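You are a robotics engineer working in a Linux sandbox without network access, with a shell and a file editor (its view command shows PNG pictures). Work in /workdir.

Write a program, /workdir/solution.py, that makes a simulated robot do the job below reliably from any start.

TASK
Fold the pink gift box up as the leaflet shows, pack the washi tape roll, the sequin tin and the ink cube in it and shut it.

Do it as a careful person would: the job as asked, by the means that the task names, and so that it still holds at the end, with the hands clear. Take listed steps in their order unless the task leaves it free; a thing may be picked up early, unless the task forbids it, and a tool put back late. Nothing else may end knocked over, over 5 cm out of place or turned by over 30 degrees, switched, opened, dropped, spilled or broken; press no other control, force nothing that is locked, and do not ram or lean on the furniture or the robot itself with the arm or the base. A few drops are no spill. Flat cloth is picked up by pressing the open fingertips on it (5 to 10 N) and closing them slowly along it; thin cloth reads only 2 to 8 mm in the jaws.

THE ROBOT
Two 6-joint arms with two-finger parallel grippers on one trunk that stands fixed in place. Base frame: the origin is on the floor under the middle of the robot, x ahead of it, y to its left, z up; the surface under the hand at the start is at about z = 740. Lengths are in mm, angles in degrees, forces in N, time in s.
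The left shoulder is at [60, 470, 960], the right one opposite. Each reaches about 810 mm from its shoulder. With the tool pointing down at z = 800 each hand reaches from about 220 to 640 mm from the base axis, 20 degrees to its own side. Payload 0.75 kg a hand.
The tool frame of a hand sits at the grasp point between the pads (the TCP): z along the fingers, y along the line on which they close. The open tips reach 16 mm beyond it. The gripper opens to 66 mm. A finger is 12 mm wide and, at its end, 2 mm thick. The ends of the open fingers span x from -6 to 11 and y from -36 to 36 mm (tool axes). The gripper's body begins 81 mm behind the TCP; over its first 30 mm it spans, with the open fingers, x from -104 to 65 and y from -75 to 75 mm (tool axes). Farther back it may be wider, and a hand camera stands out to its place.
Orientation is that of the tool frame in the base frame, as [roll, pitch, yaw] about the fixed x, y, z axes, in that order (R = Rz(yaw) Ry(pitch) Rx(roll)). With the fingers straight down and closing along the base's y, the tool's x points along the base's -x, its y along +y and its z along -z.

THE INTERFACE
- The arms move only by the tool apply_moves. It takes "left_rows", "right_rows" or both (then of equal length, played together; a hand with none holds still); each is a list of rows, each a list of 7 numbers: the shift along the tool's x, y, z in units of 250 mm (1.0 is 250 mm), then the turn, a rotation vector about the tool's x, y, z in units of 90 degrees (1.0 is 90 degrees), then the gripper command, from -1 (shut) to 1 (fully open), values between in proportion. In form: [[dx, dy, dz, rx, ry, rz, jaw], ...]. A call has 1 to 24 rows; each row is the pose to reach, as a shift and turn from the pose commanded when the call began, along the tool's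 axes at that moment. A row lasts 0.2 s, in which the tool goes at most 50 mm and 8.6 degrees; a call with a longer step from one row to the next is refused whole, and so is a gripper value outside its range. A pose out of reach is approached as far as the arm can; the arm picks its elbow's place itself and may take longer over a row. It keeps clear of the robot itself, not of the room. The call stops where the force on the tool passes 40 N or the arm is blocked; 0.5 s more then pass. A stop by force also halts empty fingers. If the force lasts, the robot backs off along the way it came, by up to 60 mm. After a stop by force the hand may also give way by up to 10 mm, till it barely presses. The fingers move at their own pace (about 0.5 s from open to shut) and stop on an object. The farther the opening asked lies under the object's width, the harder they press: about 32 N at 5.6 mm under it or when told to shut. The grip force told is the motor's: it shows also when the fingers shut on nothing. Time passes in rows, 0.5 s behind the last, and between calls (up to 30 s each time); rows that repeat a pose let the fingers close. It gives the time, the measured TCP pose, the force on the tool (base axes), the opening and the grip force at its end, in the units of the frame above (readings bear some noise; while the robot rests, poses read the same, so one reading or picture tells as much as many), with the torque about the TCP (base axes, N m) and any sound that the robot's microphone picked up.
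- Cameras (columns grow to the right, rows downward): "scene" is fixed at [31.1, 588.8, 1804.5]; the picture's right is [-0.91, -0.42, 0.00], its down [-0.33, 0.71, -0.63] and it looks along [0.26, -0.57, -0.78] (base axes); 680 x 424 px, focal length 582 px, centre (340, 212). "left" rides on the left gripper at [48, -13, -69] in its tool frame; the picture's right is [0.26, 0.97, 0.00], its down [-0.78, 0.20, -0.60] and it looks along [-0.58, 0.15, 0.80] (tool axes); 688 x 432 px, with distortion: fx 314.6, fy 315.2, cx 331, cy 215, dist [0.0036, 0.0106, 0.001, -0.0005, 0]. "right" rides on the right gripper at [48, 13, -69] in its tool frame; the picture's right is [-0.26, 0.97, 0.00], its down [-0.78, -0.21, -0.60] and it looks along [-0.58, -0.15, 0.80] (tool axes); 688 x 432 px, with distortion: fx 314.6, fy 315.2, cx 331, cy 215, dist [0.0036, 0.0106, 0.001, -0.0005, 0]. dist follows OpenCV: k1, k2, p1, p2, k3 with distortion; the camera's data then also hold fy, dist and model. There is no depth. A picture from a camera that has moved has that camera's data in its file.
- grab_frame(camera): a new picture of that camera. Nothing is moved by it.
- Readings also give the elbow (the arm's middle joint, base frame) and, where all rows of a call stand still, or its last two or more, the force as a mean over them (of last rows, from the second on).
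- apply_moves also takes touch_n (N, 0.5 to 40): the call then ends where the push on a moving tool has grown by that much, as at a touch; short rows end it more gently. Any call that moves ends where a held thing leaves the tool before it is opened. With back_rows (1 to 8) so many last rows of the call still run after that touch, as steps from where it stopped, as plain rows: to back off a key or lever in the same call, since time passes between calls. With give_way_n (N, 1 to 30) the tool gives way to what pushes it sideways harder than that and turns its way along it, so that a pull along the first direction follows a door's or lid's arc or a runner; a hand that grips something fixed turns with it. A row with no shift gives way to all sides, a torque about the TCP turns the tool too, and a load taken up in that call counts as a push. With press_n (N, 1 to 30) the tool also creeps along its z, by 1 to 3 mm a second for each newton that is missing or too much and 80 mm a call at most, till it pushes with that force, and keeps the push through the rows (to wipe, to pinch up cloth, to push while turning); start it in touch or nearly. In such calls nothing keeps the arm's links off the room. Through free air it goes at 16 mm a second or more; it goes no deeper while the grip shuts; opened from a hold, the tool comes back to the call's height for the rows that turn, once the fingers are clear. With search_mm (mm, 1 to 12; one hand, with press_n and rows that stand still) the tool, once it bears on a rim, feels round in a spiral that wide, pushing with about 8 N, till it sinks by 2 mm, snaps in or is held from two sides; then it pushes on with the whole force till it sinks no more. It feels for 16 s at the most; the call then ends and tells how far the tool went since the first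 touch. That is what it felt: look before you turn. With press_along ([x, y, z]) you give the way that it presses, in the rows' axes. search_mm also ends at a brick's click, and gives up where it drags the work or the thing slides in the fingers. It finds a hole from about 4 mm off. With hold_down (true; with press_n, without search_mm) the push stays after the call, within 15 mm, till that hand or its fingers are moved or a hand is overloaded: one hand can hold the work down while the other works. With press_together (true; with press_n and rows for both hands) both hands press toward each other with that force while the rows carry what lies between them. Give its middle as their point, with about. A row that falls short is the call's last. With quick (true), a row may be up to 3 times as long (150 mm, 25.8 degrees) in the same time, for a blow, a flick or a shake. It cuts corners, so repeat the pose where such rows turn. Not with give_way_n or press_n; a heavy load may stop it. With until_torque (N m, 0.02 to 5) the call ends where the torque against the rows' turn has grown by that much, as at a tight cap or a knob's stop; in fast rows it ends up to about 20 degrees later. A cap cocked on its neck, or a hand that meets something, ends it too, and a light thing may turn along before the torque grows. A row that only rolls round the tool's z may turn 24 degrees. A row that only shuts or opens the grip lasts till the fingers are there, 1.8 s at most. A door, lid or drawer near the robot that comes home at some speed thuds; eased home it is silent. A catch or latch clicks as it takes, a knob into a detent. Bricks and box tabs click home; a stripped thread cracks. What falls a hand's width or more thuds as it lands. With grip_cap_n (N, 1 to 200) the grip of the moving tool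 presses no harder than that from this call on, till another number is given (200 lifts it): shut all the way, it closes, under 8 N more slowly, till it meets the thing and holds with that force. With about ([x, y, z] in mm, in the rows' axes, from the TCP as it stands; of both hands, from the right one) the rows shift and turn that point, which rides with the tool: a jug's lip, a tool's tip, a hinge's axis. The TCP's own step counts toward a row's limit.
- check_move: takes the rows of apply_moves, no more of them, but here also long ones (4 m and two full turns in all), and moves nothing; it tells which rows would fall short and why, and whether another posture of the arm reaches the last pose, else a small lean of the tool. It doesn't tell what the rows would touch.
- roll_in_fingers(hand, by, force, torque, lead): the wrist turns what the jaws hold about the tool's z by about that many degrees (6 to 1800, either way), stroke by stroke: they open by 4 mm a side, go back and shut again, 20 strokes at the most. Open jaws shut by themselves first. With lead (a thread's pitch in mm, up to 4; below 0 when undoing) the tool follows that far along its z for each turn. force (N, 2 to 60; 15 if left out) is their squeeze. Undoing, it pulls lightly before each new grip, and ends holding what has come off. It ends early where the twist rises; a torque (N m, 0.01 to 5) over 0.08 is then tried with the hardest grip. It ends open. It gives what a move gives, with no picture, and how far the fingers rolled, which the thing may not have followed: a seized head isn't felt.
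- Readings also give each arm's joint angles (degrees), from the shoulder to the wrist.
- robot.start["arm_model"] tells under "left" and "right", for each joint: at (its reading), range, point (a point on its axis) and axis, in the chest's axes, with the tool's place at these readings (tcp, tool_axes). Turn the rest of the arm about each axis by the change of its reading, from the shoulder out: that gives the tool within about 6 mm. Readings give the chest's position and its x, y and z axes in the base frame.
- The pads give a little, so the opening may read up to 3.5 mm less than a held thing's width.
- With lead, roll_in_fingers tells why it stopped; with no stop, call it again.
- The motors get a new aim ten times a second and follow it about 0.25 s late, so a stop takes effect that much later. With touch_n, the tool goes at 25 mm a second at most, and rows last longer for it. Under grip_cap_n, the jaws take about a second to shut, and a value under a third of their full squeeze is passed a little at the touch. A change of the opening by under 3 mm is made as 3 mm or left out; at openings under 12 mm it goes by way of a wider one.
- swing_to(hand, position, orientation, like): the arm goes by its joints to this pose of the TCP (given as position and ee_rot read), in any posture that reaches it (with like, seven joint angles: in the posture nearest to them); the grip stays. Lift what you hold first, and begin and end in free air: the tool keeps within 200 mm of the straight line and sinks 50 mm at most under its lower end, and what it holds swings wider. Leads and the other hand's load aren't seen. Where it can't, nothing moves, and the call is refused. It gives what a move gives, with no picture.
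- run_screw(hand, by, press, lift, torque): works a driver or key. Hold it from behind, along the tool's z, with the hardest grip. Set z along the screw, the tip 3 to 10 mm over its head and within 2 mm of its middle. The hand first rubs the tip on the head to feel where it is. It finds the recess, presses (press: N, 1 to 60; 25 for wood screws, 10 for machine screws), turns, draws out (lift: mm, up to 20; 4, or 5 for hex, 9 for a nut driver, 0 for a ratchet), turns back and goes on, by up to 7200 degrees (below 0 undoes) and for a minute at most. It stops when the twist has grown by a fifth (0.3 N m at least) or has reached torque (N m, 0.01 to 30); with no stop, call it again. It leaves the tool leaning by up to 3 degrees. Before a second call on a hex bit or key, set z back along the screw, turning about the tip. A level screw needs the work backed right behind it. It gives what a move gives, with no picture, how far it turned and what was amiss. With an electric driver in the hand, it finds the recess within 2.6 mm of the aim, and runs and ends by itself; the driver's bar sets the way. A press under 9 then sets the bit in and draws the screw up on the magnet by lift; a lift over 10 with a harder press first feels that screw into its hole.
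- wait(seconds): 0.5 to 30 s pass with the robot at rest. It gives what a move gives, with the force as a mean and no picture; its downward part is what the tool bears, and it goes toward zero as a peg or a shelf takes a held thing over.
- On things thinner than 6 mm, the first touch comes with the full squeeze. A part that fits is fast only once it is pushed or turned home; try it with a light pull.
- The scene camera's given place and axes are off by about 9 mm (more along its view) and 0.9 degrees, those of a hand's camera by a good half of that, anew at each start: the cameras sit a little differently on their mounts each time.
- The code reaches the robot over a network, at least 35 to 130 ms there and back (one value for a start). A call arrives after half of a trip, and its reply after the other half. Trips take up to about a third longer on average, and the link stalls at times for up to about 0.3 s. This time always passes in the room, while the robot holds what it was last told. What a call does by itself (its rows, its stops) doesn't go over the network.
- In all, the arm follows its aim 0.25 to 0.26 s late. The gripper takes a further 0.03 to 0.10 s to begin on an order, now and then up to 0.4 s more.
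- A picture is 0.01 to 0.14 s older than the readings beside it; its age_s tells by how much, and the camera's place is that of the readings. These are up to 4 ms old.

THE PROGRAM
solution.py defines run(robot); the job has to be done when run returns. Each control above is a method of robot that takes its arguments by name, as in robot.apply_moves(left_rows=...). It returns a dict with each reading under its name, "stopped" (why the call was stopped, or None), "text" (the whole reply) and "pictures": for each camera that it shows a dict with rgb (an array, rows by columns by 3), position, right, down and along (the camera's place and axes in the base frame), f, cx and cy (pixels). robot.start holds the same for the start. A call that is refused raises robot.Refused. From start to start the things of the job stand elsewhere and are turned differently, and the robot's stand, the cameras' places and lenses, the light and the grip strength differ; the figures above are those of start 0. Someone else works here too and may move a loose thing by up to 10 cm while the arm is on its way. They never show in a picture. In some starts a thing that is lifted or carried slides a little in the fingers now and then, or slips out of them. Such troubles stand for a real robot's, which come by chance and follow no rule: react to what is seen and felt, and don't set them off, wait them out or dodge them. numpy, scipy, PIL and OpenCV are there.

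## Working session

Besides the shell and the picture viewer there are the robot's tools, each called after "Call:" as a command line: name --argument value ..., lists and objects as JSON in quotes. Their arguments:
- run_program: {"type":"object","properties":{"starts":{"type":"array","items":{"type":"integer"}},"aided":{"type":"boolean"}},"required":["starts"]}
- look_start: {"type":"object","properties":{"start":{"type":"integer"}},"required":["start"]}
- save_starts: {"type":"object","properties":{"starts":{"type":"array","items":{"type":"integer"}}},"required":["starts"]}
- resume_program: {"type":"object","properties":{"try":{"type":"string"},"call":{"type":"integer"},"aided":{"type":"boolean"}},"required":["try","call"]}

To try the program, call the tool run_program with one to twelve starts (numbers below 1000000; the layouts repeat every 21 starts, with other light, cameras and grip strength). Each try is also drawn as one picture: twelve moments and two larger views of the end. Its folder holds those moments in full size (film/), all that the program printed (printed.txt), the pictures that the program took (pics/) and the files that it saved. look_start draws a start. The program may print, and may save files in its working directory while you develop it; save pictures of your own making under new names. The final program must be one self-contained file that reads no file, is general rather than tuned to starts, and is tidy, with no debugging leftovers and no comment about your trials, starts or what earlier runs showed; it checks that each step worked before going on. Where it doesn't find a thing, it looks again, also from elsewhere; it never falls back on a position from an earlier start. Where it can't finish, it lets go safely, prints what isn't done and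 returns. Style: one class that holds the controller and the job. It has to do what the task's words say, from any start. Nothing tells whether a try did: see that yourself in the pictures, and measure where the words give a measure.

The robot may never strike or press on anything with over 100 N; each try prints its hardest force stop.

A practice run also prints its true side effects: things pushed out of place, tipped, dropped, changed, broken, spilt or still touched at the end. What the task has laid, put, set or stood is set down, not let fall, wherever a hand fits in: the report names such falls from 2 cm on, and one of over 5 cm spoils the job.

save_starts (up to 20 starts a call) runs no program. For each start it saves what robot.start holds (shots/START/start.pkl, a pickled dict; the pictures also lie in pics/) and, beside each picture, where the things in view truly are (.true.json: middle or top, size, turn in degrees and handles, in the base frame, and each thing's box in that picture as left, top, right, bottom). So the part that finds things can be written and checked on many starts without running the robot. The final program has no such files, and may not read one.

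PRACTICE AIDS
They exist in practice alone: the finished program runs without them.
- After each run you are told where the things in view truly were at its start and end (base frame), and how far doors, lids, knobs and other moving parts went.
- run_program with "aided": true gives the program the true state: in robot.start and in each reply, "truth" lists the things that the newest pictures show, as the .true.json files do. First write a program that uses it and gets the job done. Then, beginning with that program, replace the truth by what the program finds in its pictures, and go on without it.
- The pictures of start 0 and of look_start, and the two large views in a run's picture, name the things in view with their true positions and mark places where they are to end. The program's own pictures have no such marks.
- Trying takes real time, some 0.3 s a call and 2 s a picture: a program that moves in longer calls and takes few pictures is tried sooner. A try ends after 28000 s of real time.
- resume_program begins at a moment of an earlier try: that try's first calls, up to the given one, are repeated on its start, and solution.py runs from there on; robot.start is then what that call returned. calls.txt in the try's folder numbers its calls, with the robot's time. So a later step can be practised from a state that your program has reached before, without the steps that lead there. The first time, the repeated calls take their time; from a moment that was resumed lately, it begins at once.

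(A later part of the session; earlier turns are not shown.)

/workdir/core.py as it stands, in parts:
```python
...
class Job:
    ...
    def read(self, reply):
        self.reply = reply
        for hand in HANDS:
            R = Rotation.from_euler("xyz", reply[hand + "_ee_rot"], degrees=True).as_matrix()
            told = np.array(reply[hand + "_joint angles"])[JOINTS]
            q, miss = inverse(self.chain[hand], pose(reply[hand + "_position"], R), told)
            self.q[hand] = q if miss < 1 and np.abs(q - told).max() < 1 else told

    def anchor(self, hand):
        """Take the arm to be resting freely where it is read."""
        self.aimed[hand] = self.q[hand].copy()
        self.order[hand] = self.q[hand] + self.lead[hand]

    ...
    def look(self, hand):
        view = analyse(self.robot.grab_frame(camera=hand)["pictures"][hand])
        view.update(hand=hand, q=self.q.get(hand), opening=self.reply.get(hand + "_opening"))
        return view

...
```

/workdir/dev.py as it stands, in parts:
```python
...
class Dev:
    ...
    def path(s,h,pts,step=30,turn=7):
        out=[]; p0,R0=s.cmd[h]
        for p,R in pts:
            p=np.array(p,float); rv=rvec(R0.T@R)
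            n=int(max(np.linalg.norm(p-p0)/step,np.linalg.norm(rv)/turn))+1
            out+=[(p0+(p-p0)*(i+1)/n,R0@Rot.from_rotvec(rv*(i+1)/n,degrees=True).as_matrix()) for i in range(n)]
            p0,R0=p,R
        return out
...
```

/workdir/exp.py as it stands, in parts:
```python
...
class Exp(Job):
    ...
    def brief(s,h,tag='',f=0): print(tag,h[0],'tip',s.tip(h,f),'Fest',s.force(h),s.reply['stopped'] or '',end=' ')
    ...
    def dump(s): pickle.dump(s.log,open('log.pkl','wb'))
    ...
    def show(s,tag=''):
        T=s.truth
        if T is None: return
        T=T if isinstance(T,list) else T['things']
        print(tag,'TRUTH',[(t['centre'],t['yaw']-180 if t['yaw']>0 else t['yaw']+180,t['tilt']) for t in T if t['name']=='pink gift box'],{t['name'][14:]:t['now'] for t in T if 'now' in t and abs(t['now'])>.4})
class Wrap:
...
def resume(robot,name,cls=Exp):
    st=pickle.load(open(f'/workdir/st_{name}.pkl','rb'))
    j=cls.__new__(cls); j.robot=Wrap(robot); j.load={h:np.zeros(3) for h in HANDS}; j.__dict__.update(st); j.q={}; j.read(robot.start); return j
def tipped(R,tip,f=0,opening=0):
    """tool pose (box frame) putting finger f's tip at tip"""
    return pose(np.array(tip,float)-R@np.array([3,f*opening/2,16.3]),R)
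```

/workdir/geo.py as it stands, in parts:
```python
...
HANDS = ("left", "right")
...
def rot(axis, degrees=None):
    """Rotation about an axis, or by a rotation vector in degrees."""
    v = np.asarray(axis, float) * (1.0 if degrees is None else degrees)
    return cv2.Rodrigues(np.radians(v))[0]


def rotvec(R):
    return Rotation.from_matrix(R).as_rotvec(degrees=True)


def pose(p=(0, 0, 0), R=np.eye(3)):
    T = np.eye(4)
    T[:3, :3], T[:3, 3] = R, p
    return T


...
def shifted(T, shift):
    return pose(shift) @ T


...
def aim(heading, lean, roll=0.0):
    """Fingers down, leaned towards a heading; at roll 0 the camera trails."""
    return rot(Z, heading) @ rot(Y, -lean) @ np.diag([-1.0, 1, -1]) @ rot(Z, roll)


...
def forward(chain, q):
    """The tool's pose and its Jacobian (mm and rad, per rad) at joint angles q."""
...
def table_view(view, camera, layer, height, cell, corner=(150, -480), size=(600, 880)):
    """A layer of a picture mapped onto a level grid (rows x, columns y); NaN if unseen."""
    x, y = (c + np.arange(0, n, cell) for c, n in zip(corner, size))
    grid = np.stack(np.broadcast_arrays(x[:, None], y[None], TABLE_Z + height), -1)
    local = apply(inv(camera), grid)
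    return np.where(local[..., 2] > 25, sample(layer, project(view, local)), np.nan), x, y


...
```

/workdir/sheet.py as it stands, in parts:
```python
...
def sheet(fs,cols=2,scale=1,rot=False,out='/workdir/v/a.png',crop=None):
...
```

```bash
cd /workdir && cat core.py && cat exp.py && cat solution.py && cat sheet.py
```

```text
from geo import *

STICTION = np.array([0.13, 0.8, 0.45, 0.2, 0.2, 0.2])
STIFFNESS = np.array([90, 265, 227, 25, 37, 20.0])
SIGN = {"left": 1, "right": -1}


class Failed(Exception):
    """A step of the job that could not be done."""


class Job:
    def __init__(self, robot):
        self.robot = robot
        self.chain = {h: arm_chain(robot.start, h) for h in HANDS}
        self.offset = {h: np.zeros(6) for h in HANDS}
        self.mount = dict(MOUNT)
        self.jaw = {h: robot.start[h + "_opening"] for h in HANDS}
        self.lead = {h: np.zeros(6) for h in HANDS}
        self.load = {h: np.zeros(3) for h in HANDS}
        self.q, self.aimed, self.order = {}, {}, {}
        self.read(robot.start)
        for hand in HANDS:
            self.anchor(hand)
        self.box, self.angles = None, dict(FLAT)

    # ------------------------------------------------------------ moving

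    def read(self, reply):
        self.reply = reply
        for hand in HANDS:
            R = Rotation.from_euler("xyz", reply[hand + "_ee_rot"], degrees=True).as_matrix()
            told = np.array(reply[hand + "_joint angles"])[JOINTS]
            q, miss = inverse(self.chain[hand], pose(reply[hand + "_position"], R), told)
            self.q[hand] = q if miss < 1 and np.abs(q - told).max() < 1 else told

    def anchor(self, hand):
        """Take the arm to be resting freely where it is read."""
        self.aimed[hand] = self.q[hand].copy()
        self.order[hand] = self.q[hand] + self.lead[hand]

    def tool(self, hand, q=None):
        q = self.q[hand] if q is None else q
        return forward(self.chain[hand], q + self.offset[hand])[0]

    def joints_for(self, hand, goal, near=None):
        near = self.aimed[hand] if near is None else near
        q, miss = inverse(self.chain[hand], goal, near + self.offset[hand])
        return q - self.offset[hand], miss

    def plan(self, hand, path, speed):
        """Joint angles a row apart along a path, with the leads for friction and push.

        A path holds tool poses, or pairs of a pose and the force to exert there.
        """
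        q, lead, load = self.aimed[hand], self.lead[hand], self.load[hand]
        here, steps = self.tool(hand, q), []
        for goal in path:
            goal, force = goal if isinstance(goal, tuple) else (goal, np.zeros(3))
            distance, angle = gap(here, goal)
            count = int(max(distance / (0.2 * speed), angle / min(5.5, 0.08 * speed),
                            np.linalg.norm(force - load) / 4)) + 1
            for u in np.arange(1, count + 1) / count:
                following, miss = self.joints_for(hand, blend(here, goal, u), q)
                if miss > 8:
                    raise Failed(f"the {hand} hand cannot reach {goal[:3, 3].round()}")
                lead = np.clip(lead + 12 * (following - q), -STICTION, STICTION)
                q, now = following, load + (force - load) * u
                torque = now @ forward(self.chain[hand], q)[1][:3] / 1000
                steps.append((q, lead, np.degrees(torque / STIFFNESS), now))
            here, load = goal, force
        return steps

    def move(self, speed=140, jaw=None, free=True, rest=1, options=None, **paths):
        """Take one or both hands along their paths; true unless something stopped them."""
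        self.jaw.update(jaw or {})
        plans = {hand: self.plan(hand, path, speed) for hand, path in paths.items()}
        count = max(map(len, plans.values())) + rest
        for first in range(0, count, 24):
            rows = {}
            for hand, plan in plans.items():
                base = inv(forward(self.chain[hand], self.order[hand])[0])
                rows[hand + "_rows"] = []
                for i in range(first, min(count, first + 24)):
                    q, lead, strain, self.load[hand] = plan[min(i, len(plan) - 1)]
                    step = base @ forward(self.chain[hand], q + lead + strain)[0]
                    rows[hand + "_rows"].append(
                        [*step[:3, 3] / 250, *rotvec(step[:3, :3]) / 90,
                         float(np.clip(self.jaw[hand] / 33 - 1, -1, 1))])
                self.aimed[hand], self.lead[hand], self.order[hand] = q, lead, q + lead + strain
            self.read(self.robot.apply_moves(**rows, **(options or {})))
            stopped = self.reply["stopped"] or "out of reach" in self.reply["text"]
            if stopped:
                break
        if stopped or free:
            for hand in plans:
                self.anchor(hand)
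        return not stopped

    def settle(self, hand, goal, within=0.8):
        """Bring a free hand accurately to a pose."""
        for _ in range(4):
            distance, angle = gap(self.tool(hand), goal)
            if distance < within and angle < 1:
                break
            self.move(**{hand: [goal]})

    # ------------------------------------------------------------ seeing

    def look(self, hand):
        view = analyse(self.robot.grab_frame(camera=hand)["pictures"][hand])
        view.update(hand=hand, q=self.q.get(hand), opening=self.reply.get(hand + "_opening"))
        return view

    def camera(self, view):
        hand = view.get("hand")
        if hand in HANDS:
            return self.tool(hand, view["q"]) @ self.mount[hand]
        return pose(view["position"], np.transpose([view["right"], view["down"], view["along"]]))

    def viewpoint(self, hand, target, R, distance):
        """The tool pose that shows a target in the clear part of the picture."""
        sight = unit([-0.36, 0.1 * SIGN[hand], 0.93])
        return pose(target - R @ (MOUNT[hand][:3, 3] + distance * sight), R)

    def fit_mount(self, hand, views):
        """Place the camera on the hand from the outline of the open fingers."""
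        grey = np.max([v["light"] for v in views], 0)
        points, along, outward = finger_outline(np.median([v["opening"] for v in views]))
        shift = np.zeros(3)
        for reach in (40, 25, 12, 6, 3):
            T = inv(shifted(MOUNT[hand], shift))
            pixels, normals = image_normals(views[0], apply(T, points), along @ T[:3, :3].T,
                                            outward @ T[:3, :3].T)
            found, rise = step_edges(-np.minimum(grey, 0.7), pixels, normals, reach)
            good = rise > 0.12

            def errors(mount):
                offsets = project(views[0], apply(inv(mount), points)) - found
                return (offsets * normals).sum(1)[good]

            shift = least_squares(lambda s: np.r_[softened(
                errors(shifted(MOUNT[hand], s)), reach / 4), s / 10], shift).x
        return shift, errors

    def calibrate(self, views, place):
        """Fit joint offsets, camera mounts and the blank's place to pictures of it."""
        fingers, x = {}, np.r_[np.zeros(24), place]
        for k, hand in enumerate(HANDS):
            x[12 * k + 6:12 * k + 9], fingers[hand] = self.fit_mount(
                hand, [v for v in views if v["hand"] == hand])
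        spread = np.tile([0.7, 0.7, 0.7, 2.5, 2.5, 2.5, 5, 5, 5, 0.5, 0.5, 0.5], 2)
        poses = panel_poses(FLAT)

        def adopt(x):
            for k, hand in enumerate(HANDS):
                self.offset[hand] = x[12 * k:12 * k + 6]
                self.mount[hand] = nudged(MOUNT[hand], x[12 * k + 6:12 * k + 12])
            self.box = on_table(*x[24:])

        def errors(x):
            adopt(x)
            seen = [softened(edge_errors(v, inv(self.box) @ self.camera(v), poses, m), scale) / 2
                    for v, m in zip(views, matches)]
            return np.concatenate(seen + [softened(fingers[h](self.mount[h]), 0.5) for h in HANDS]
                                  + [x[:24] / spread])

        adopt(x)
        matches = [self.lock_on(view)[1] for view in views]
        for scale in (8, 2, 0.7, 0.7):
            x = least_squares(errors, x, max_nfev=8).x
            adopt(x)
            if scale < 1:
                matches = [card_edges(v, inv(self.box) @ self.camera(v), FLAT, 4) for v in views]
        return [edge_errors(v, inv(self.box) @ self.camera(v), poses, m) for v, m in zip(views, matches)]

    def lock_on(self, view):
        """Match the flat blank in one picture whose camera is known only roughly."""
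        camera = self.camera(view)
        place, score = find_blank([(view, camera)])
        start = inv(on_table(*place)) @ camera
        poses, change = panel_poses(FLAT), np.zeros(6)
        for reach in (20, 12, 8, 4):
            matches = card_edges(view, nudged(start, change), FLAT, reach)
            change = least_squares(lambda c: np.r_[
                softened(edge_errors(view, nudged(start, c), poses, matches), reach / 5),
                c / [5, 5, 5, 1.5, 1.5, 1.5]], change, max_nfev=10).x
        return nudged(start, change), matches

    def survey(self):
        first = [dict(analyse(p), hand=h, q=self.q.get(h)) for h, p in self.robot.start["pictures"].items()]
        place, score = find_blank([(v, self.camera(v)) for v in first])
        box, views = on_table(*place), []
        for hand in HANDS:
            s, other = SIGN[hand], HANDS[SIGN[hand] > 0]
            self.move(**{other: [pose((330, -s * 290, 980), aim(s * 40, 15))]}, jaw={other: 66})
            for heading, lean, roll, distance, y in ((50, 12, 0, 290, -30), (55, 25, 70, 270, -20),
                                                     (55, 25, -70, 270, -20), (80, 35, 0, 220, -20),
                                                     (25, 20, 20, 200, 0)):
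                target = apply(box, (0, y - 45 * (s < 0), 0))
                goal = self.viewpoint(hand, target, aim(-s * heading, lean, s * roll), distance)
                while self.joints_for(hand, goal)[1] > 0.5:
                    goal = shifted(goal, 10 * unit(self.chain[hand]["points"][1] - goal[:3, 3]))
                self.move(**{hand: [goal]}, jaw={hand: 66})
                views.append(self.look(hand))
        return views, place
from core import *
import pickle,time
np.set_printoptions(precision=1,suppress=True,linewidth=200)
class Exp(Job):
    log=[]
    def rel(s,h): return inv(s.box)@s.tool(h)
    def tip(s,h,f=0):
        return apply(s.rel(h),(3,f*s.reply[h+'_opening']/2,16.3))
    def say(s,h,tag="",f=0):
        r=s.reply; C=s.tool(h,s.order[h]); 
        print(f"{tag} t{r['clock']} {h[0]} tip",s.tip(h,f),'cmd-meas',s.box[:3,:3].T@(C[:3,3]-s.tool(h)[:3,3]),'dq',np.round(s.order[h]-s.q[h],2).tolist(),'F',s.box[:3,:3].T@r[h+'_contact_force'],'op',r[h+'_opening'],r['stopped'] or '',[l for l in r['text'].split('\n') if not l.startswith(('left_','right_','chest','clock','left joints','right joints'))] or '')
    def force(s,h):
        J=forward(s.chain[h],s.q[h])[1]; t=np.radians(s.order[h]-s.q[h]-s.lead[h]*.92)*STIFFNESS*1000
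        return s.box[:3,:3].T@np.linalg.lstsq(J[:3,:3].T,t[:3],rcond=None)[0]
    def brief(s,h,tag='',f=0): print(tag,h[0],'tip',s.tip(h,f),'Fest',s.force(h),s.reply['stopped'] or '',end=' ')
    def look(s,h):
        v=Job.look(s,h); s.log.append(dict(view={k:x for k,x in v.items() if k not in('pink','light','grey','logs')},cam=s.camera(v),box=s.box,angles=dict(s.angles),tools={k:s.tool(k) for k in HANDS},jaw={k:s.reply[k+'_opening'] for k in HANDS},truth=s.truth)); return v
    def dump(s): pickle.dump(s.log,open('log.pkl','wb'))
    def state(s): return dict(offset=s.offset,mount=s.mount,box=s.box,angles=s.angles,lead=s.lead,order=s.order,aimed=s.aimed,jaw=s.jaw,chain=s.chain,load=s.load)
    def keep(s,name): pickle.dump(s.state(),open(f'/workdir/st_{name}.pkl','wb')); print('KEEP',name,'call',s.robot.n)
    def setup(s):
        t=time.time(); views,place=s.survey(); E=s.calibrate(views,place)
        print('cal',[(len(e),round(float(np.median(np.abs(e))),2)) for e in E],s.box[:3,3],rotvec(s.box[:3,:3])[2].round(1),s.offset,[ (s.mount[h]-MOUNT[h])[:3,3] for h in HANDS],round(time.time()-t))
    @property
    def truth(s): return s.robot.truth
    def show(s,tag=''):
        T=s.truth
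        if T is None: return
        T=T if isinstance(T,list) else T['things']
        print(tag,'TRUTH',[(t['centre'],t['yaw']-180 if t['yaw']>0 else t['yaw']+180,t['tilt']) for t in T if t['name']=='pink gift box'],{t['name'][14:]:t['now'] for t in T if 'now' in t and abs(t['now'])>.4})
class Wrap:
    def __init__(s,r): s.r=r; s.start=r.start; s.Refused=r.Refused; s.n=0; s.truth=r.start.get('truth')
    def __getattr__(s,k):
        f=getattr(s.r,k)
        def g(**a):
            s.n+=1; o=f(**a)
            if o.get('truth') is not None: s.truth=o['truth']
            return o
        return g
def resume(robot,name,cls=Exp):
    st=pickle.load(open(f'/workdir/st_{name}.pkl','rb'))
    j=cls.__new__(cls); j.robot=Wrap(robot); j.load={h:np.zeros(3) for h in HANDS}; j.__dict__.update(st); j.q={}; j.read(robot.start); return j
def tipped(R,tip,f=0,opening=0):
    """tool pose (box frame) putting finger f's tip at tip"""
    return pose(np.array(tip,float)-R@np.array([3,f*opening/2,16.3]),R)
import sys; sys.path.insert(0,'/workdir')
from exp import *
def run(robot):
    j=resume(robot,'cal')
    B=j.box; b=B[:3,:3]
    R=aim(100,42)
    H=B@tipped(R,(10,-10,6.5))
    hold=lambda h:(H,b@(-h,0,-18))
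    j.move(right=[shifted(H,55*Z),shifted(H,10*Z)],jaw={'right':0})
    j.move(right=[hold(0)],free=False,speed=40)
    R=rot(Y,-15)@aim(-90,35); 
    f=1 if R[0,1]<0 else -1
    P=lambda x,z,y=5:B@tipped(R,(x,y,z),f,66)
    j.move(left=[P(-137,90,60),P(-137,20)],jaw={'left':66})
    j.move(left=[(P(-135,3.8),-Z)],free=False,speed=40)
    def A(a,N=13):
        c,s=np.cos(np.radians(a)),np.sin(np.radians(a)); T=min(a/5,4)
        return P(-81.5-45*c,3.8+45*s),b@(N*c+T*s,0,T*c-N*s)
    j.move(left=[A(0)],right=[hold(8)],free=False,speed=40)
    for L in ((8,16,24),(32,40)):
        j.move(left=[A(a) for a in L],free=False,speed=40); j.brief('left',L,f); j.look('left'); j.show()
    j.move(left=[A(40,0),P(-135,30)],right=[hold(0)],speed=60); j.look('left'); j.show('released')
    j.move(left=[P(-137,6)],speed=60)
    for x,z in ((-115,8),(-100,22),(-83,30),(-74,33),(-66,32),(-58,28),(-52,22)):
        j.move(left=[(P(x,z),b@(4,0,0))],right=[hold(2)],free=False,speed=40); j.brief('left',x,f)
        j.look('left'); j.show()
        if x<-90: continue
        j.move(left=[P(x-10,z+3),P(-118,18)] if x>-70 else [P(-118,18)],speed=60)
        j.look('left'); j.show('released')
    j.robot.wait(seconds=30); j.look('left'); j.show('30 s'); j.look('scene')
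    j.dump()
import sys,glob
from PIL import Image,ImageDraw
def sheet(fs,cols=2,scale=1,rot=False,out='/workdir/v/a.png',crop=None):
    ims=[]
    for f in fs:
        m=Image.open(f).convert('RGB') if isinstance(f,str) else Image.fromarray(f)
        if crop: m=m.crop(crop)
        if rot: m=m.rotate(180)
        m=m.resize((int(m.width*scale),int(m.height*scale)),Image.LANCZOS)
        if isinstance(f,str): ImageDraw.Draw(m).text((3,3),f.split('/')[-1],fill=(0,255,0))
        ims.append(m)
    w=max(m.width for m in ims);h=max(m.height for m in ims)
    W=Image.new('RGB',(w*cols,h*((len(ims)+cols-1)//cols)))
    for i,m in enumerate(ims): W.paste(m,((i%cols)*w,(i//cols)*h))
    W.save(out)
if __name__=='__main__':
    sheet(sys.argv[3:],int(sys.argv[1]),float(sys.argv[2]))
```

```bash
cd /workdir && ls runs runs/012_start3 runs/012_start3/* | head -80; cat runs/012_start3/printed.txt | tail -30; cat runs/012_start3/calls.txt | tail -20; cat start0/pics/000_scene.true.json 2>/dev/null | head -150; ls start0/pics
```

```text
runs/012_start3/calls.txt
runs/012_start3/film.png
runs/012_start3/printed.txt
runs/012_start3/solution.py

runs:
002_start1
003_start1
004_start1
005_start0
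005_start3
005_start5
006_start3
007_start3
008_start3
009_start3
010_start3
011_start3
012_start3

runs/012_start3:
calls.txt
film
film.png
pics
printed.txt
solution.py

runs/012_start3/film:
00_46s.png
01_46s.png
02_57s.png
03_57s.png
04_63s.png
05_63s.png
06_68s.png
07_68s.png
08_74s.png
09_74s.png
10_77s.png
11_77s.png

runs/012_start3/pics:
044_left.json
044_left.png
046_left.json
046_left.png
049_left.json
049_left.png
052_left.json
052_left.png
(8, 16, 24) l tip [-124.6    5.7   15.7] Fest [16.2  2.   3.4]   TRUTH [([417.0, 34.0, 741.0], -2.0, 0)] {'right side': 15.7}
(32, 40) l tip [-76.1  26.6  32. ] Fest [ 2.5 -5.5 -3.3]   TRUTH [([416.0, 33.0, 741.0], -2.0, 0)] {'right side': 6.4}
released TRUTH [([416.0, 33.0, 741.0], -2.0, 0)] {'right side': 6.4}
-115 l tip [-134.2    3.6    5.4] Fest [ 0.6 -0.9 -1. ] stopped in row 2 (right hand): the force on the tool passed its limit at 55 N (the readings are from after the stop); the commanded pose is now the measured one  TRUTH [([417.0, 34.0, 741.0], -2.0, 0)] {'right side': 6.9}
Traceback (most recent call last):
  File "solution.py", line 25, in run
    j.move(left=[(P(x,z),b@(4,0,0))],right=[hold(2)],free=False,speed=40); j.brief('left',x,f)
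    ~~~~~~^^^^^^^^^^^^^^^^^^^^^^^^^^^^^^^^^^^^^^^^^^^^^^^^^^^^^^^^^^^^^^^
  File "/workdir/core.py", line 91, in move
    self.read(self.robot.apply_moves(**rows, **(options or {})))
              ~~~~~~~~~~~~~~~~~~~~~~^^^^^^^^^^^^^^^^^^^^^^^^^^^
  File "/workdir/exp.py", line 36, in g
    s.n+=1; o=f(**a)
              ~^^^^^
Refused: row 1 steps farther than a row can; nothing moved
20 38.8 s grab_frame
21 43.0 s apply_moves
22 43.1 s grab_frame
23 45.6 s apply_moves
24 45.6 s grab_frame
25 57.0 s apply_moves
26 60.8 s apply_moves
27 62.6 s apply_moves
28 66.5 s apply_moves
29 67.7 s apply_moves
30 69.3 s apply_moves
31 70.7 s apply_moves
32 70.8 s grab_frame
33 72.0 s apply_moves
34 72.1 s grab_frame
35 74.2 s apply_moves
36 74.2 s grab_frame
37 75.7 s apply_moves
38 76.7 s apply_moves
39 76.8 s grab_frame
000_left.json
000_left.png
000_right.json
000_right.png
000_scene.json
000_scene.png
```

View /workdir/start0/pics/000_scene.png

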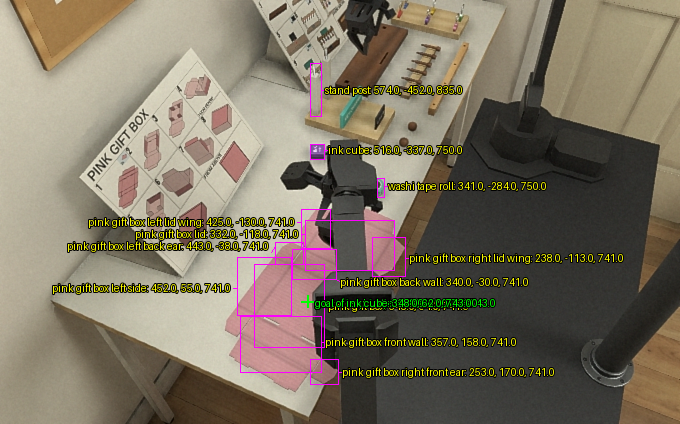

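```bash
cd /workdir && python - <<'E'
s=open('core.py').read()
s=s.replace('''        if stopped or free:
            for hand in plans:
                self.anchor(hand)
        return not stopped
''','''        for hand in plans:
            if stopped:
                self.lead[hand], self.load[hand] = np.zeros(6), np.zeros(3)
            if stopped or (free and not self.load[hand].any()):
                self.anchor(hand)
        return not stopped
''')
open('core.py','w').write(s)
s=open('exp.py').read()
s=s.replace('''def resume(robot,name,cls=Exp):
    st=pickle.load(open(f'/workdir/st_{name}.pkl','rb'))
    j=cls.__new__(cls); j.robot=Wrap(robot); j.load={h:np.zeros(3) for h in HANDS}; j.__dict__.update(st); j.q={}; j.read(robot.start); return j
''','''def resume(robot,name,call=25,cls=Exp):
    if name=='cal': st=pickle.load(open(f'/workdir/st_{name}.pkl','rb'))
    else: st=pickle.loads(pickle.load(open(glob.glob(f'/workdir/runs/{name}*/states.pkl')[0],'rb'))[call])
    j=cls.__new__(cls); j.robot=Wrap(robot); j.robot.n=call; j.load={h:np.zeros(3) for h in HANDS}; j.__dict__.update(st); j.q={}; j.read(robot.start); return j
STATES={}
''')
s=s.replace("import pickle,time","import pickle,time,glob")
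s=s.replace("    def dump(s): pickle.dump(s.log,open('log.pkl','wb'))","""    def dump(s): s.note(); pickle.dump(s.log,open('log.pkl','wb')); pickle.dump(STATES,open('states.pkl','wb'))
    def note(s): STATES[s.robot.n]=pickle.dumps({k:v for k,v in s.__dict__.items() if k not in('robot','reply','q')})
    def move(s,*a,**k):
        s.note(); r=Job.move(s,*a,**k); s.note()
        if not r: print('STOP',s.robot.n,s.reply['stopped'],[l for l in s.reply['text'].split('\\n') if 'reach' in l])
        return r
    def see(s,tag='',h='left'): s.look(h); s.show(f'#{s.robot.n} {tag}')""")
open('exp.py','w').write(s)
E
cat > solution.py <<'E'
import sys; sys.path.insert(0,'/workdir')
from exp import *
def run(robot):
    j=resume(robot,'cal')
    try: go(j)
    finally: j.dump()
def go(j):
    B=j.box; b=B[:3,:3]
    R=aim(100,42)
    H=B@tipped(R,(10,-10,6.5))
    hold=lambda h:(H,b@(-h,0,-18))
    j.move(right=[shifted(H,55*Z),shifted(H,10*Z)],jaw={'right':0})
    j.move(right=[hold(0)],speed=40)
    R=rot(Y,-15)@aim(-90,35); 
    f=1 if R[0,1]<0 else -1
    P=lambda x,z,y=5:B@tipped(R,(x,y,z),f,66)
    j.move(left=[P(-137,90,60),P(-137,20)],jaw={'left':66})
    j.move(left=[(P(-135,3.8),-Z)],speed=40)
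    def A(a,N=13):
        c,s=np.cos(np.radians(a)),np.sin(np.radians(a)); T=min(a/5,4)
        return P(-81.5-45*c,3.8+45*s),b@(N*c+T*s,0,T*c-N*s)
    j.move(left=[A(0)],right=[hold(8)],speed=40)
    j.move(left=[A(a) for a in (15,30,45)],speed=140); j.brief('left','fast',f); j.see()
    j.move(left=[A(45,0),P(-135,35)],right=[hold(0)],speed=60); j.see('released')
    j.move(left=[P(-137,6)],speed=60)
    for x,z in ((-115,6),(-100,22),(-83,30),(-74,33),(-66,32),(-58,28),(-52,22)):
        j.move(left=[(P(x,z),b@(4,0,0))],right=[hold(2)],speed=40); j.brief('left',x,f)
        j.see()
        if x<-90: continue
        j.move(left=[P(x-10,z+3),P(-118,18)] if x>-70 else [P(-118,18)],speed=60)
        j.see('released')
    j.robot.wait(seconds=30); j.see('30 s'); j.look('scene')
E
```

```text
(no output)
```

Call:
resume_program --try "006_start3" --call 25 --aided true

```text
start 3: the program ran to its end; ended at 130 s after 37 calls; force stops 0; side effects: gift box is still touched; picture: runs/013_start3/film.png
truly, at the start (base frame, mm): pink gift box middle [416.0, 35.0, 741.0], turned 179.0 degrees; washi tape roll middle [380.0, -333.0, 750.0], turned -89.0 degrees; pink gift box inside top [416.0, 33.0, 743.0], turned 179.0 degrees; sequin tin middle [453.0, -317.0, 750.0], turned -84.0 degrees; ink cube middle [537.0, -336.0, 750.0], turned -82.0 degrees; pink gift box right side middle [312.0, 37.0, 741.0], turned to 0.0 degrees (shut 90.0, open 0.0); price board middle [409.0, -487.0, 777.0], turned -90.0 degrees; ball nut middle [329.0, -455.0, 752.0], turned -90.0 degrees; pink gift box right front ear middle [314.0, 134.0, 741.0], turned to -0.0 degrees (shut 90.0, open 0.0); pink gift box lid flap middle [411.0, -233.0, 741.0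], turned to 0.0 degrees (shut 90.0, open 0.0); pink gift box front wall middle [418.0, 129.0, 741.0], turned to -0.0 degrees (shut 90.0, open 0.0); pink gift box right back ear middle [310.0, -57.0, 741.0], turned to 0.0 degrees (shut 90.0, open 0.0); header sign middle [489.0, -487.0, 779.0], turned -90.0 degrees; pink gift box wall top middle [419.0, 155.0, 741.0], turned to -0.0 degrees (shut 90.0, open 0.0); pink gift box back wall middle [414.0, -59.0, 741.0], turned to -0.0 degrees (shut 90.0, open 0.0); stand post middle [574.0, -452.0, 835.0], turned -90.0 degrees
truly, at the end (base frame, mm): pink gift box middle [423.0, 29.0, 741.0], turned -179.0 degrees; washi tape roll middle [380.0, -333.0, 750.0], turned -89.0 degrees; pink gift box inside top [423.0, 28.0, 743.0], turned -179.0 degrees; sequin tin middle [453.0, -317.0, 750.0], turned -84.0 degrees; ink cube middle [537.0, -336.0, 750.0], turned -82.0 degrees; pink gift box right side middle [320.0, 27.0, 746.0], turned to 11.7 degrees (shut 90.0, open 0.0); pink gift box back wall middle [425.0, -65.0, 741.0], turned to 0.2 degrees (shut 90.0, open 0.0); pink gift box right front ear middle [318.0, 124.0, 746.0], turned to -0.0 degrees (shut 90.0, open 0.0); pink gift box left side middle [528.0, 31.0, 742.0], turned to 0.1 degrees (shut 90.0, open 0.0); pink gift box front wall middle [422.0, 123.0, 742.0], turned to 0.2 degrees (shut 90.0, open 0.0); pink gift box left back ear middle [529.0, -62.0, 742.0], turned to 0.2 degrees (shut 90.0, open 0.0); pink gift box right back ear middle [322.0, -66.0, 746.0], turned to 0.1 degrees (shut 90.0, open 0.0); pink gift box wall top middle [421.0, 149.0, 742.0], turned to -0.0 degrees (shut 90.0, open 0.0); pink gift box left front ear middle [526.0, 128.0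, 742.0], turned to -0.0 degrees (shut 90.0, open 0.0); pink gift box lid middle [427.0, -154.0, 742.0], turned to -0.2 degrees (shut 90.0, open 0.0); pink gift box inner wall middle [421.0, 175.0, 742.0], turned to -0.0 degrees (shut 90.0, open 0.0)
truly, parts that move: pink gift box right side turns from 90 (shut) to 0 (open) degrees: 0 at the start, 0 to 30.6 on the way, 11.7 at the end; pink gift box right front ear turns from 90 (shut) to 0 (open) degrees: -0 at the start, -0 to -0 on the way, -0 at the end; pink gift box lid flap turns from 90 (shut) to 0 (open) degrees: 0 at the start, 0 to 0 on the way, 0 at the end; pink gift box front wall turns from 90 (shut) to 0 (open) degrees: -0 at the start, -0 to 0.2 on the way, 0.2 at the end; pink gift box right back ear turns from 90 (shut) to 0 (open) degrees: 0 at the start, 0 to 0.1 on the way, 0.1 at the end; pink gift box wall top turns from 90 (shut) to 0 (open) degrees: -0 at the start, -0 to -0 on the way, -0 at the end; pink gift box back wall turns from 90 (shut) to 0 (open) degrees: -0 at the start, -0 to 0.2 on the way, 0.2 at the end; pink gift box right lid wing turns from 90 (shut) to 0 (open) degrees: 0 at the start, 0 to 0 on the way, 0 at the end
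fast l tip [-75.6  26.1  33.3] Fest [ 1.7 -4.2 -2.3]  #32  TRUTH [([416.0, 33.0, 741.0], -1.0, 0)] {'right side': 6.1}
#34 released TRUTH [([416.0, 33.0, 741.0], -1.0, 0)] {'right side': 6.1}
-115 l tip [-125.9    4.5    3.7] Fest [13.1 -7.6 -6.7]  #37  TRUTH [([416.0, 34.0, 741.0], -1.0, 0)] {'right side': 4.3}
-100 l tip [-122.3    0.9   13.1] Fest [13.  -0.5  3.2]  #39  TRUTH [([419.0, 33.0, 741.0], -1.0, 0)] {'right side': 17.0}
-83 l tip [-113.7   -5.8   23.1] Fest [17.6 -2.9 -1.3]  #41  TRUTH [([424.0, 29.0, 741.0], 1.0, 0)] {'right side': 30.6}
#43 released TRUTH [([424.0, 29.0, 741.0], 1.0, 0)] {'right side': 11.7}
-74 l tip [-61.5  10.7  33.3] Fest [ 1.2 -1.8  0.3]  #45  TRUTH [([424.0, 29.0, 741.0], 1.0, 0)] {'right side': 11.7}
#47 released TRUTH [([424.0, 29.0, 741.0], 1.0, 0)] {'right side': 11.7}
-66 l tip [-52.3  11.3  33.3] Fest [ 0.8 -1.6 -0.6]  #49  TRUTH [([424.0, 29.0, 741.0], 1.0, 0)] {'right side': 11.7}
#51 released TRUTH [([424.0, 29.0, 741.0], 1.0, 0)] {'right side': 11.7}
-58 l tip [-44.4  11.2  29.3] Fest [ 1.7 -3.  -0.8]  #53  TRUTH [([424.0, 29.0, 741.0], 1.0, 0)] {'right side': 11.7}
#55 released TRUTH [([424.0, 29.0, 741.0], 1.0, 0)] {'right side': 11.7}
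-52 l tip [-39.4  10.   23.9] Fest [ 0.5 -0.5 -0.3]  #57  TRUTH [([424.0, 29.0, 741.0], 1.0, 0)] {'right side': 11.7}
#59 released TRUTH [([424.0, 29.0, 741.0], 1.0, 0)] {'right side': 11.7}
#61 30 s TRUTH [([423.0, 29.0, 741.0], 1.0, 0)] {'right side': 11.7}
```

```bash
cd /workdir
cat tab2.py; python - <<'E'
import json,glob
for s in (0,7):
    for f in sorted(glob.glob(f'/workdir/shots/{s}/**/*.true.json',recursive=True)):
        T=json.load(open(f)); T=T if isinstance(T,list) else T['things']
        print(f,[t['name'] for t in T if 'pink' not in t['name']])
E
ls shots/0 shots/0/*
```

```text
import json,numpy as np,collections
acc=collections.defaultdict(lambda:collections.defaultdict(list))
for i in range(20):
    T={}
    for c in ['scene','left','right']:
        d=json.load(open(f'shots/{i}/pics/000_{c}.true.json'))
        for t in d['things']: T[t['name']]=t
    b=T['pink gift box']; c=np.array(b['centre']); a=np.radians(b['yaw']-180)
    if 'pink gift box lid' in T:
        v=np.array(T['pink gift box lid']['centre'])-c; a=np.arctan2(v[1],v[0])+np.pi/2
    R=np.array([[np.cos(a),-np.sin(a),0],[np.sin(a),np.cos(a),0],[0,0,1]])
    for n,t in T.items():
        if n.startswith('pink gift box ') and 'axis' in t:
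            acc[n]['c'].append(R.T@(np.array(t['centre'])-c)); acc[n]['p'].append(R.T@(np.array(t['pivot'])-c)); acc[n]['a'].append(R.T@np.array(t['axis']))
            if 'handles' in t: acc[n]['h'].append(R.T@(np.array(t['handles'][0])-c))
            acc[n]['so'].append(t['shut_open'])
np.set_printoptions(precision=1,suppress=True)
for n in sorted(acc): print(n[14:],len(acc[n]['c']),{k:np.mean(v,0) for k,v in acc[n].items()})
/workdir/shots/0/pics/000_left.true.json ['washi tape roll', 'sequin tin', 'ink cube', 'stand post']
/workdir/shots/0/pics/000_right.true.json ['washi tape roll', 'sequin tin', 'ink cube', 'stand post']
/workdir/shots/0/pics/000_scene.true.json ['washi tape roll', 'sequin tin', 'ink cube', 'stand post']
/workdir/shots/7/pics/000_left.true.json ['washi tape roll', 'sequin tin', 'ink cube', 'ball nut', 'price board', 'header sign', 'ball nut', 'stand post']
/workdir/shots/7/pics/000_right.true.json ['washi tape roll', 'sequin tin', 'ink cube', 'ball nut', 'price board', 'header sign', 'ball nut', 'stand post']
/workdir/shots/7/pics/000_scene.true.json ['washi tape roll', 'sequin tin', 'ink cube', 'ball nut', 'price board', 'header sign', 'ball nut', 'stand post']
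shots/0/start.pkl

shots/0:
pics
start.pkl

shots/0/pics:
000_left.json
000_left.png
000_left.true.json
000_right.json
000_right.png
000_right.true.json
000_scene.json
000_scene.png
000_scene.true.json
```

View /workdir/runs/013_start3/film.png

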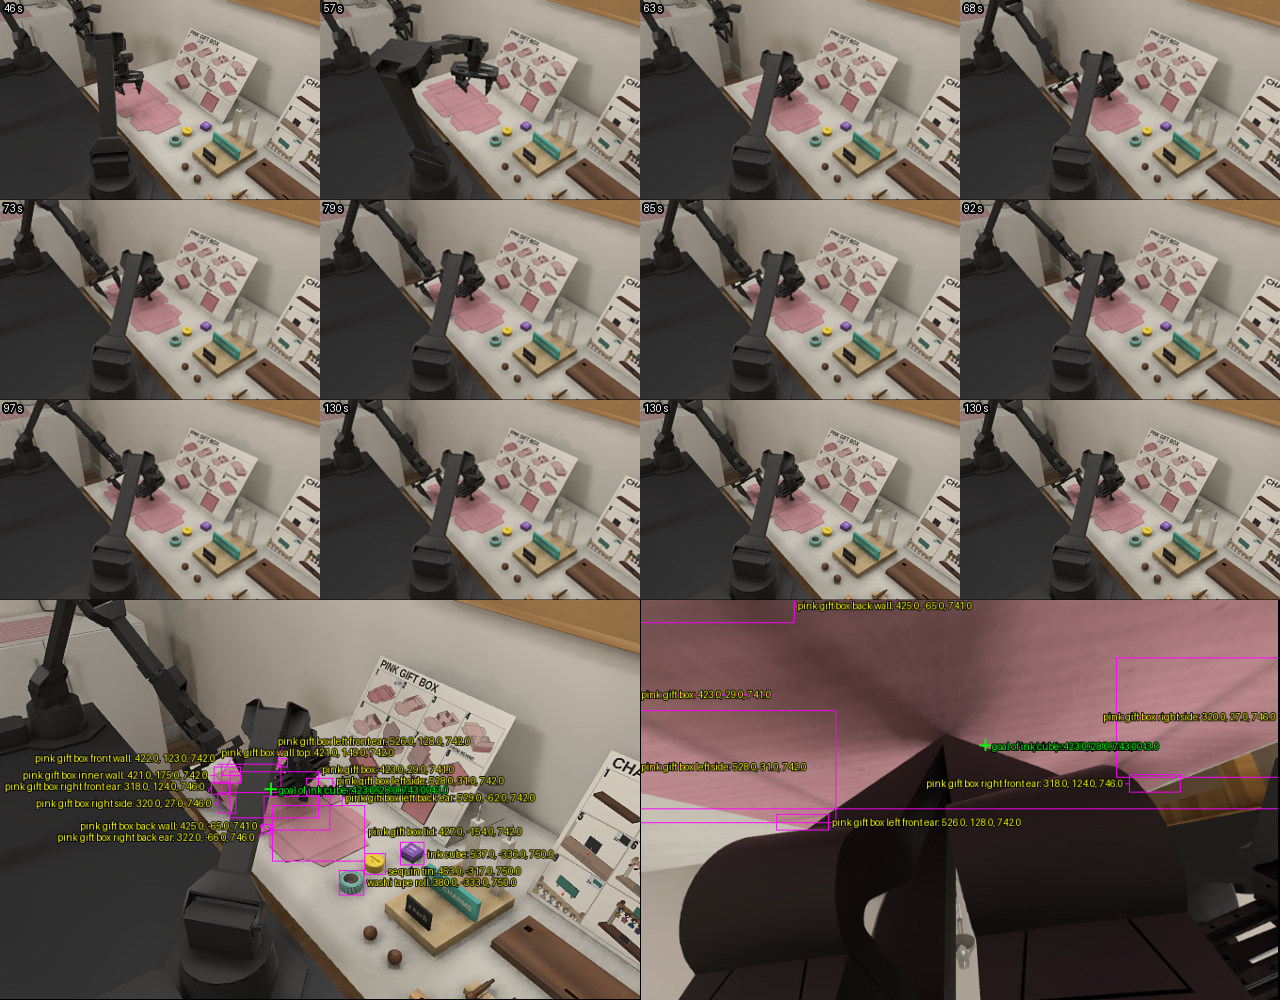

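```bash
cd /workdir && cat > top.py <<'E'
from exp import *
from PIL import Image,ImageDraw
ims=[]
for i in range(20):
    S=pickle.load(open(f'shots/{i}/start.pkl','rb'))
    T={}
    for c in ['scene','left','right']:
        for t in json.load(open(f'shots/{i}/pics/000_{c}.true.json'))['things']: T[t['name']]=t
    p=S['pictures']['scene']; cam=pose(p['position'],np.transpose([p['right'],p['down'],p['along']]))
    L=[table_view(p,cam,p['rgb'][...,k].astype(float),0,3.0,(120,-480),(680,900))[0] for k in range(3)]
    im=Image.fromarray(np.uint8(np.nan_to_num(np.dstack(L)))[::-1,::-1]); d=ImageDraw.Draw(im)
    for x in (200,400,600): d.line([0,(800-x)/3,300,(800-x)/3],fill=(0,0,255))
    for y in (-200,0,200): d.line([(420-y)/3,0,(420-y)/3,230],fill=(0,0,255))
    b=T['pink gift box']; d.text((2,2),f"{i} {b['centre'][:2]} {(b['yaw'])%360-180}",fill=(255,0,0))
    ims.append(np.array(im))
import sheet; sheet.sheet(ims,5)
E
sed -i '1a import json' top.py; python top.py
cat > solution.py <<'E'
import sys; sys.path.insert(0,'/workdir')
from exp import *
def run(robot):
    j=Exp(Wrap(robot))
    def probe(h,T):
        base=inv(forward(j.chain[h],j.q[h])[0]); st=base@T
        r=robot.check_move(**{h+'_rows':[[*st[:3,3]/250,*rotvec(st[:3,:3])/90,1]]})
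        return r['text']
    print(probe('left',pose((300,100,780),aim(0,20))))
    print(probe('left',pose((200,100,780),aim(0,60))))
    print(probe('left',pose((100,100,780),aim(0,0))))
    ok=probe('left',pose((300,100,780),aim(0,20)))
    for z in (760,800,830,860):
        print(z,[(x,probe('left',pose((x,100,z),aim(180,0,90)))==ok) for x in (120,160,180,200,220,240)])
    for hd,ln,ro in ((0,30,0),(0,55,90),(0,55,-90),(0,40,90),(-40,55,60),(-40,55,-120),(-60,50,0)):
        print(hd,ln,ro,[x for x in range(200,380,20) if probe('left',pose((x,50,770),aim(hd,ln,ro)))==ok])
E
```

```text
(no output)
```

View /workdir/v/a.png

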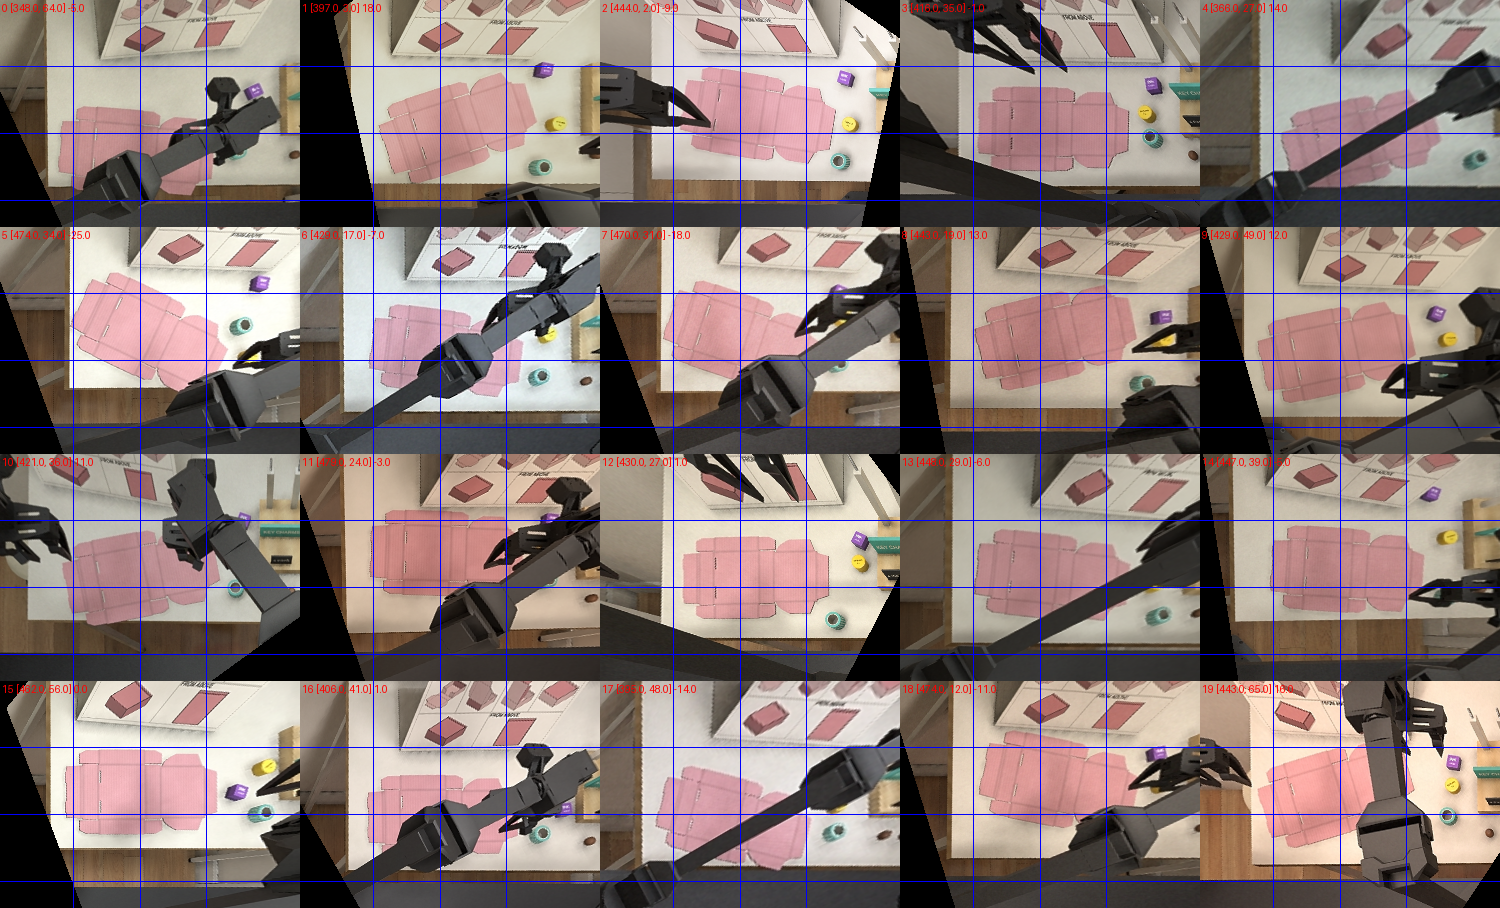

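Call:
run_program --starts '[3]' --aided true

```text
start 3: the program ran to its end; ended at 8 s after 91 calls; force stops 0; side effects: none; picture: runs/014_start3/film.png
truly, at the start (base frame, mm): pink gift box middle [416.0, 35.0, 741.0], turned 179.0 degrees; washi tape roll middle [380.0, -333.0, 750.0], turned -89.0 degrees; pink gift box inside top [416.0, 33.0, 743.0], turned 179.0 degrees; sequin tin middle [453.0, -317.0, 750.0], turned -84.0 degrees; ink cube middle [537.0, -336.0, 750.0], turned -82.0 degrees; pink gift box right side middle [312.0, 37.0, 741.0], turned to 0.0 degrees (shut 90.0, open 0.0); price board middle [409.0, -487.0, 777.0], turned -90.0 degrees; ball nut middle [329.0, -455.0, 752.0], turned -90.0 degrees; pink gift box right front ear middle [314.0, 134.0, 741.0], turned to -0.0 degrees (shut 90.0, open 0.0); pink gift box lid flap middle [411.0, -233.0, 741.0], turned to 0.0 degrees (shut 90.0, open 0.0); pink gift box front wall middle [418.0, 129.0, 741.0], turned to -0.0 degrees (shut 90.0, open 0.0); pink gift box right back ear middle [310.0, -57.0, 741.0], turned to 0.0 degrees (shut 90.0, open 0.0); header sign middle [489.0, -487.0, 779.0], turned -90.0 degrees; pink gift box wall top middle [419.0, 155.0, 741.0], turned to -0.0 degrees (shut 90.0, open 0.0); pink gift box back wall middle [414.0, -59.0, 741.0], turned to -0.0 degrees (shut 90.0, open 0.0); stand post middle [574.0, -452.0, 835.0], turned -90.0 degrees
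truly, at the end (base frame, mm): pink gift box middle [416.0, 35.0, 741.0], turned 179.0 degrees; washi tape roll middle [380.0, -333.0, 750.0], turned -89.0 degrees; pink gift box inside top [416.0, 33.0, 743.0], turned 179.0 degrees; sequin tin middle [453.0, -317.0, 750.0], turned -84.0 degrees; ink cube middle [537.0, -336.0, 750.0], turned -82.0 degrees; pink gift box right side middle [312.0, 37.0, 741.0], turned to 0.0 degrees (shut 90.0, open 0.0); price board middle [409.0, -487.0, 777.0], turned -90.0 degrees; ball nut middle [329.0, -455.0, 752.0], turned -90.0 degrees; pink gift box right front ear middle [314.0, 134.0, 741.0], turned to -0.0 degrees (shut 90.0, open 0.0); pink gift box lid flap middle [411.0, -233.0, 741.0], turned to 0.0 degrees (shut 90.0, open 0.0); pink gift box front wall middle [418.0, 129.0, 741.0], turned to -0.0 degrees (shut 90.0, open 0.0); pink gift box right back ear middle [310.0, -57.0, 741.0], turned to 0.0 degrees (shut 90.0, open 0.0); header sign middle [489.0, -487.0, 779.0], turned -90.0 degrees; pink gift box wall top middle [419.0, 155.0, 741.0], turned to -0.0 degrees (shut 90.0, open 0.0); pink gift box back wall middle [414.0, -59.0, 741.0], turned to -0.0 degrees (shut 90.0, open 0.0); stand post middle [574.0, -452.0, 835.0], turned -90.0 degrees
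truly, parts that move: pink gift box right side turns from 90 (shut) to 0 (open) degrees: 0 at the start, 0 to 0 on the way, 0 at the end; pink gift box right front ear turns from 90 (shut) to 0 (open) degrees: -0 at the start, -0 to -0 on the way, -0 at the end; pink gift box lid flap turns from 90 (shut) to 0 (open) degrees: 0 at the start, 0 to 0 on the way, 0 at the end; pink gift box front wall turns from 90 (shut) to 0 (open) degrees: -0 at the start, -0 to -0 on the way, -0 at the end; pink gift box right back ear turns from 90 (shut) to 0 (open) degrees: 0 at the start, 0 to 0 on the way, 0 at the end; pink gift box wall top turns from 90 (shut) to 0 (open) degrees: -0 at the start, -0 to -0 on the way, -0 at the end; pink gift box back wall turns from 90 (shut) to 0 (open) degrees: -0 at the start, -0 to -0 on the way, -0 at the end
every row is in reach
left hand would fall short: row 1 (row 1: the arm would meet the robot's body; short by 54.0 mm and 12.0 degrees; no clear posture reaches the last pose from here)
left hand would fall short: row 1 (row 1: the arm would meet the robot's body; short by 96.0 mm and 0.0 degrees; no clear posture reaches the last pose from here)
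760 [(120, False), (160, False), (180, False), (200, False), (220, False), (240, True)]
800 [(120, False), (160, False), (180, False), (200, False), (220, False), (240, True)]
830 [(120, False), (160, False), (180, False), (200, False), (220, True), (240, True)]
860 [(120, True), (160, True), (180, True), (200, True), (220, True), (240, True)]
0 30 0 [280, 300, 320, 340, 360]
0 55 90 [340, 360]
0 55 -90 []
0 40 90 [300, 320, 340, 360]
-40 55 60 [300, 320, 340, 360]
-40 55 -120 []
-60 50 0 []
```

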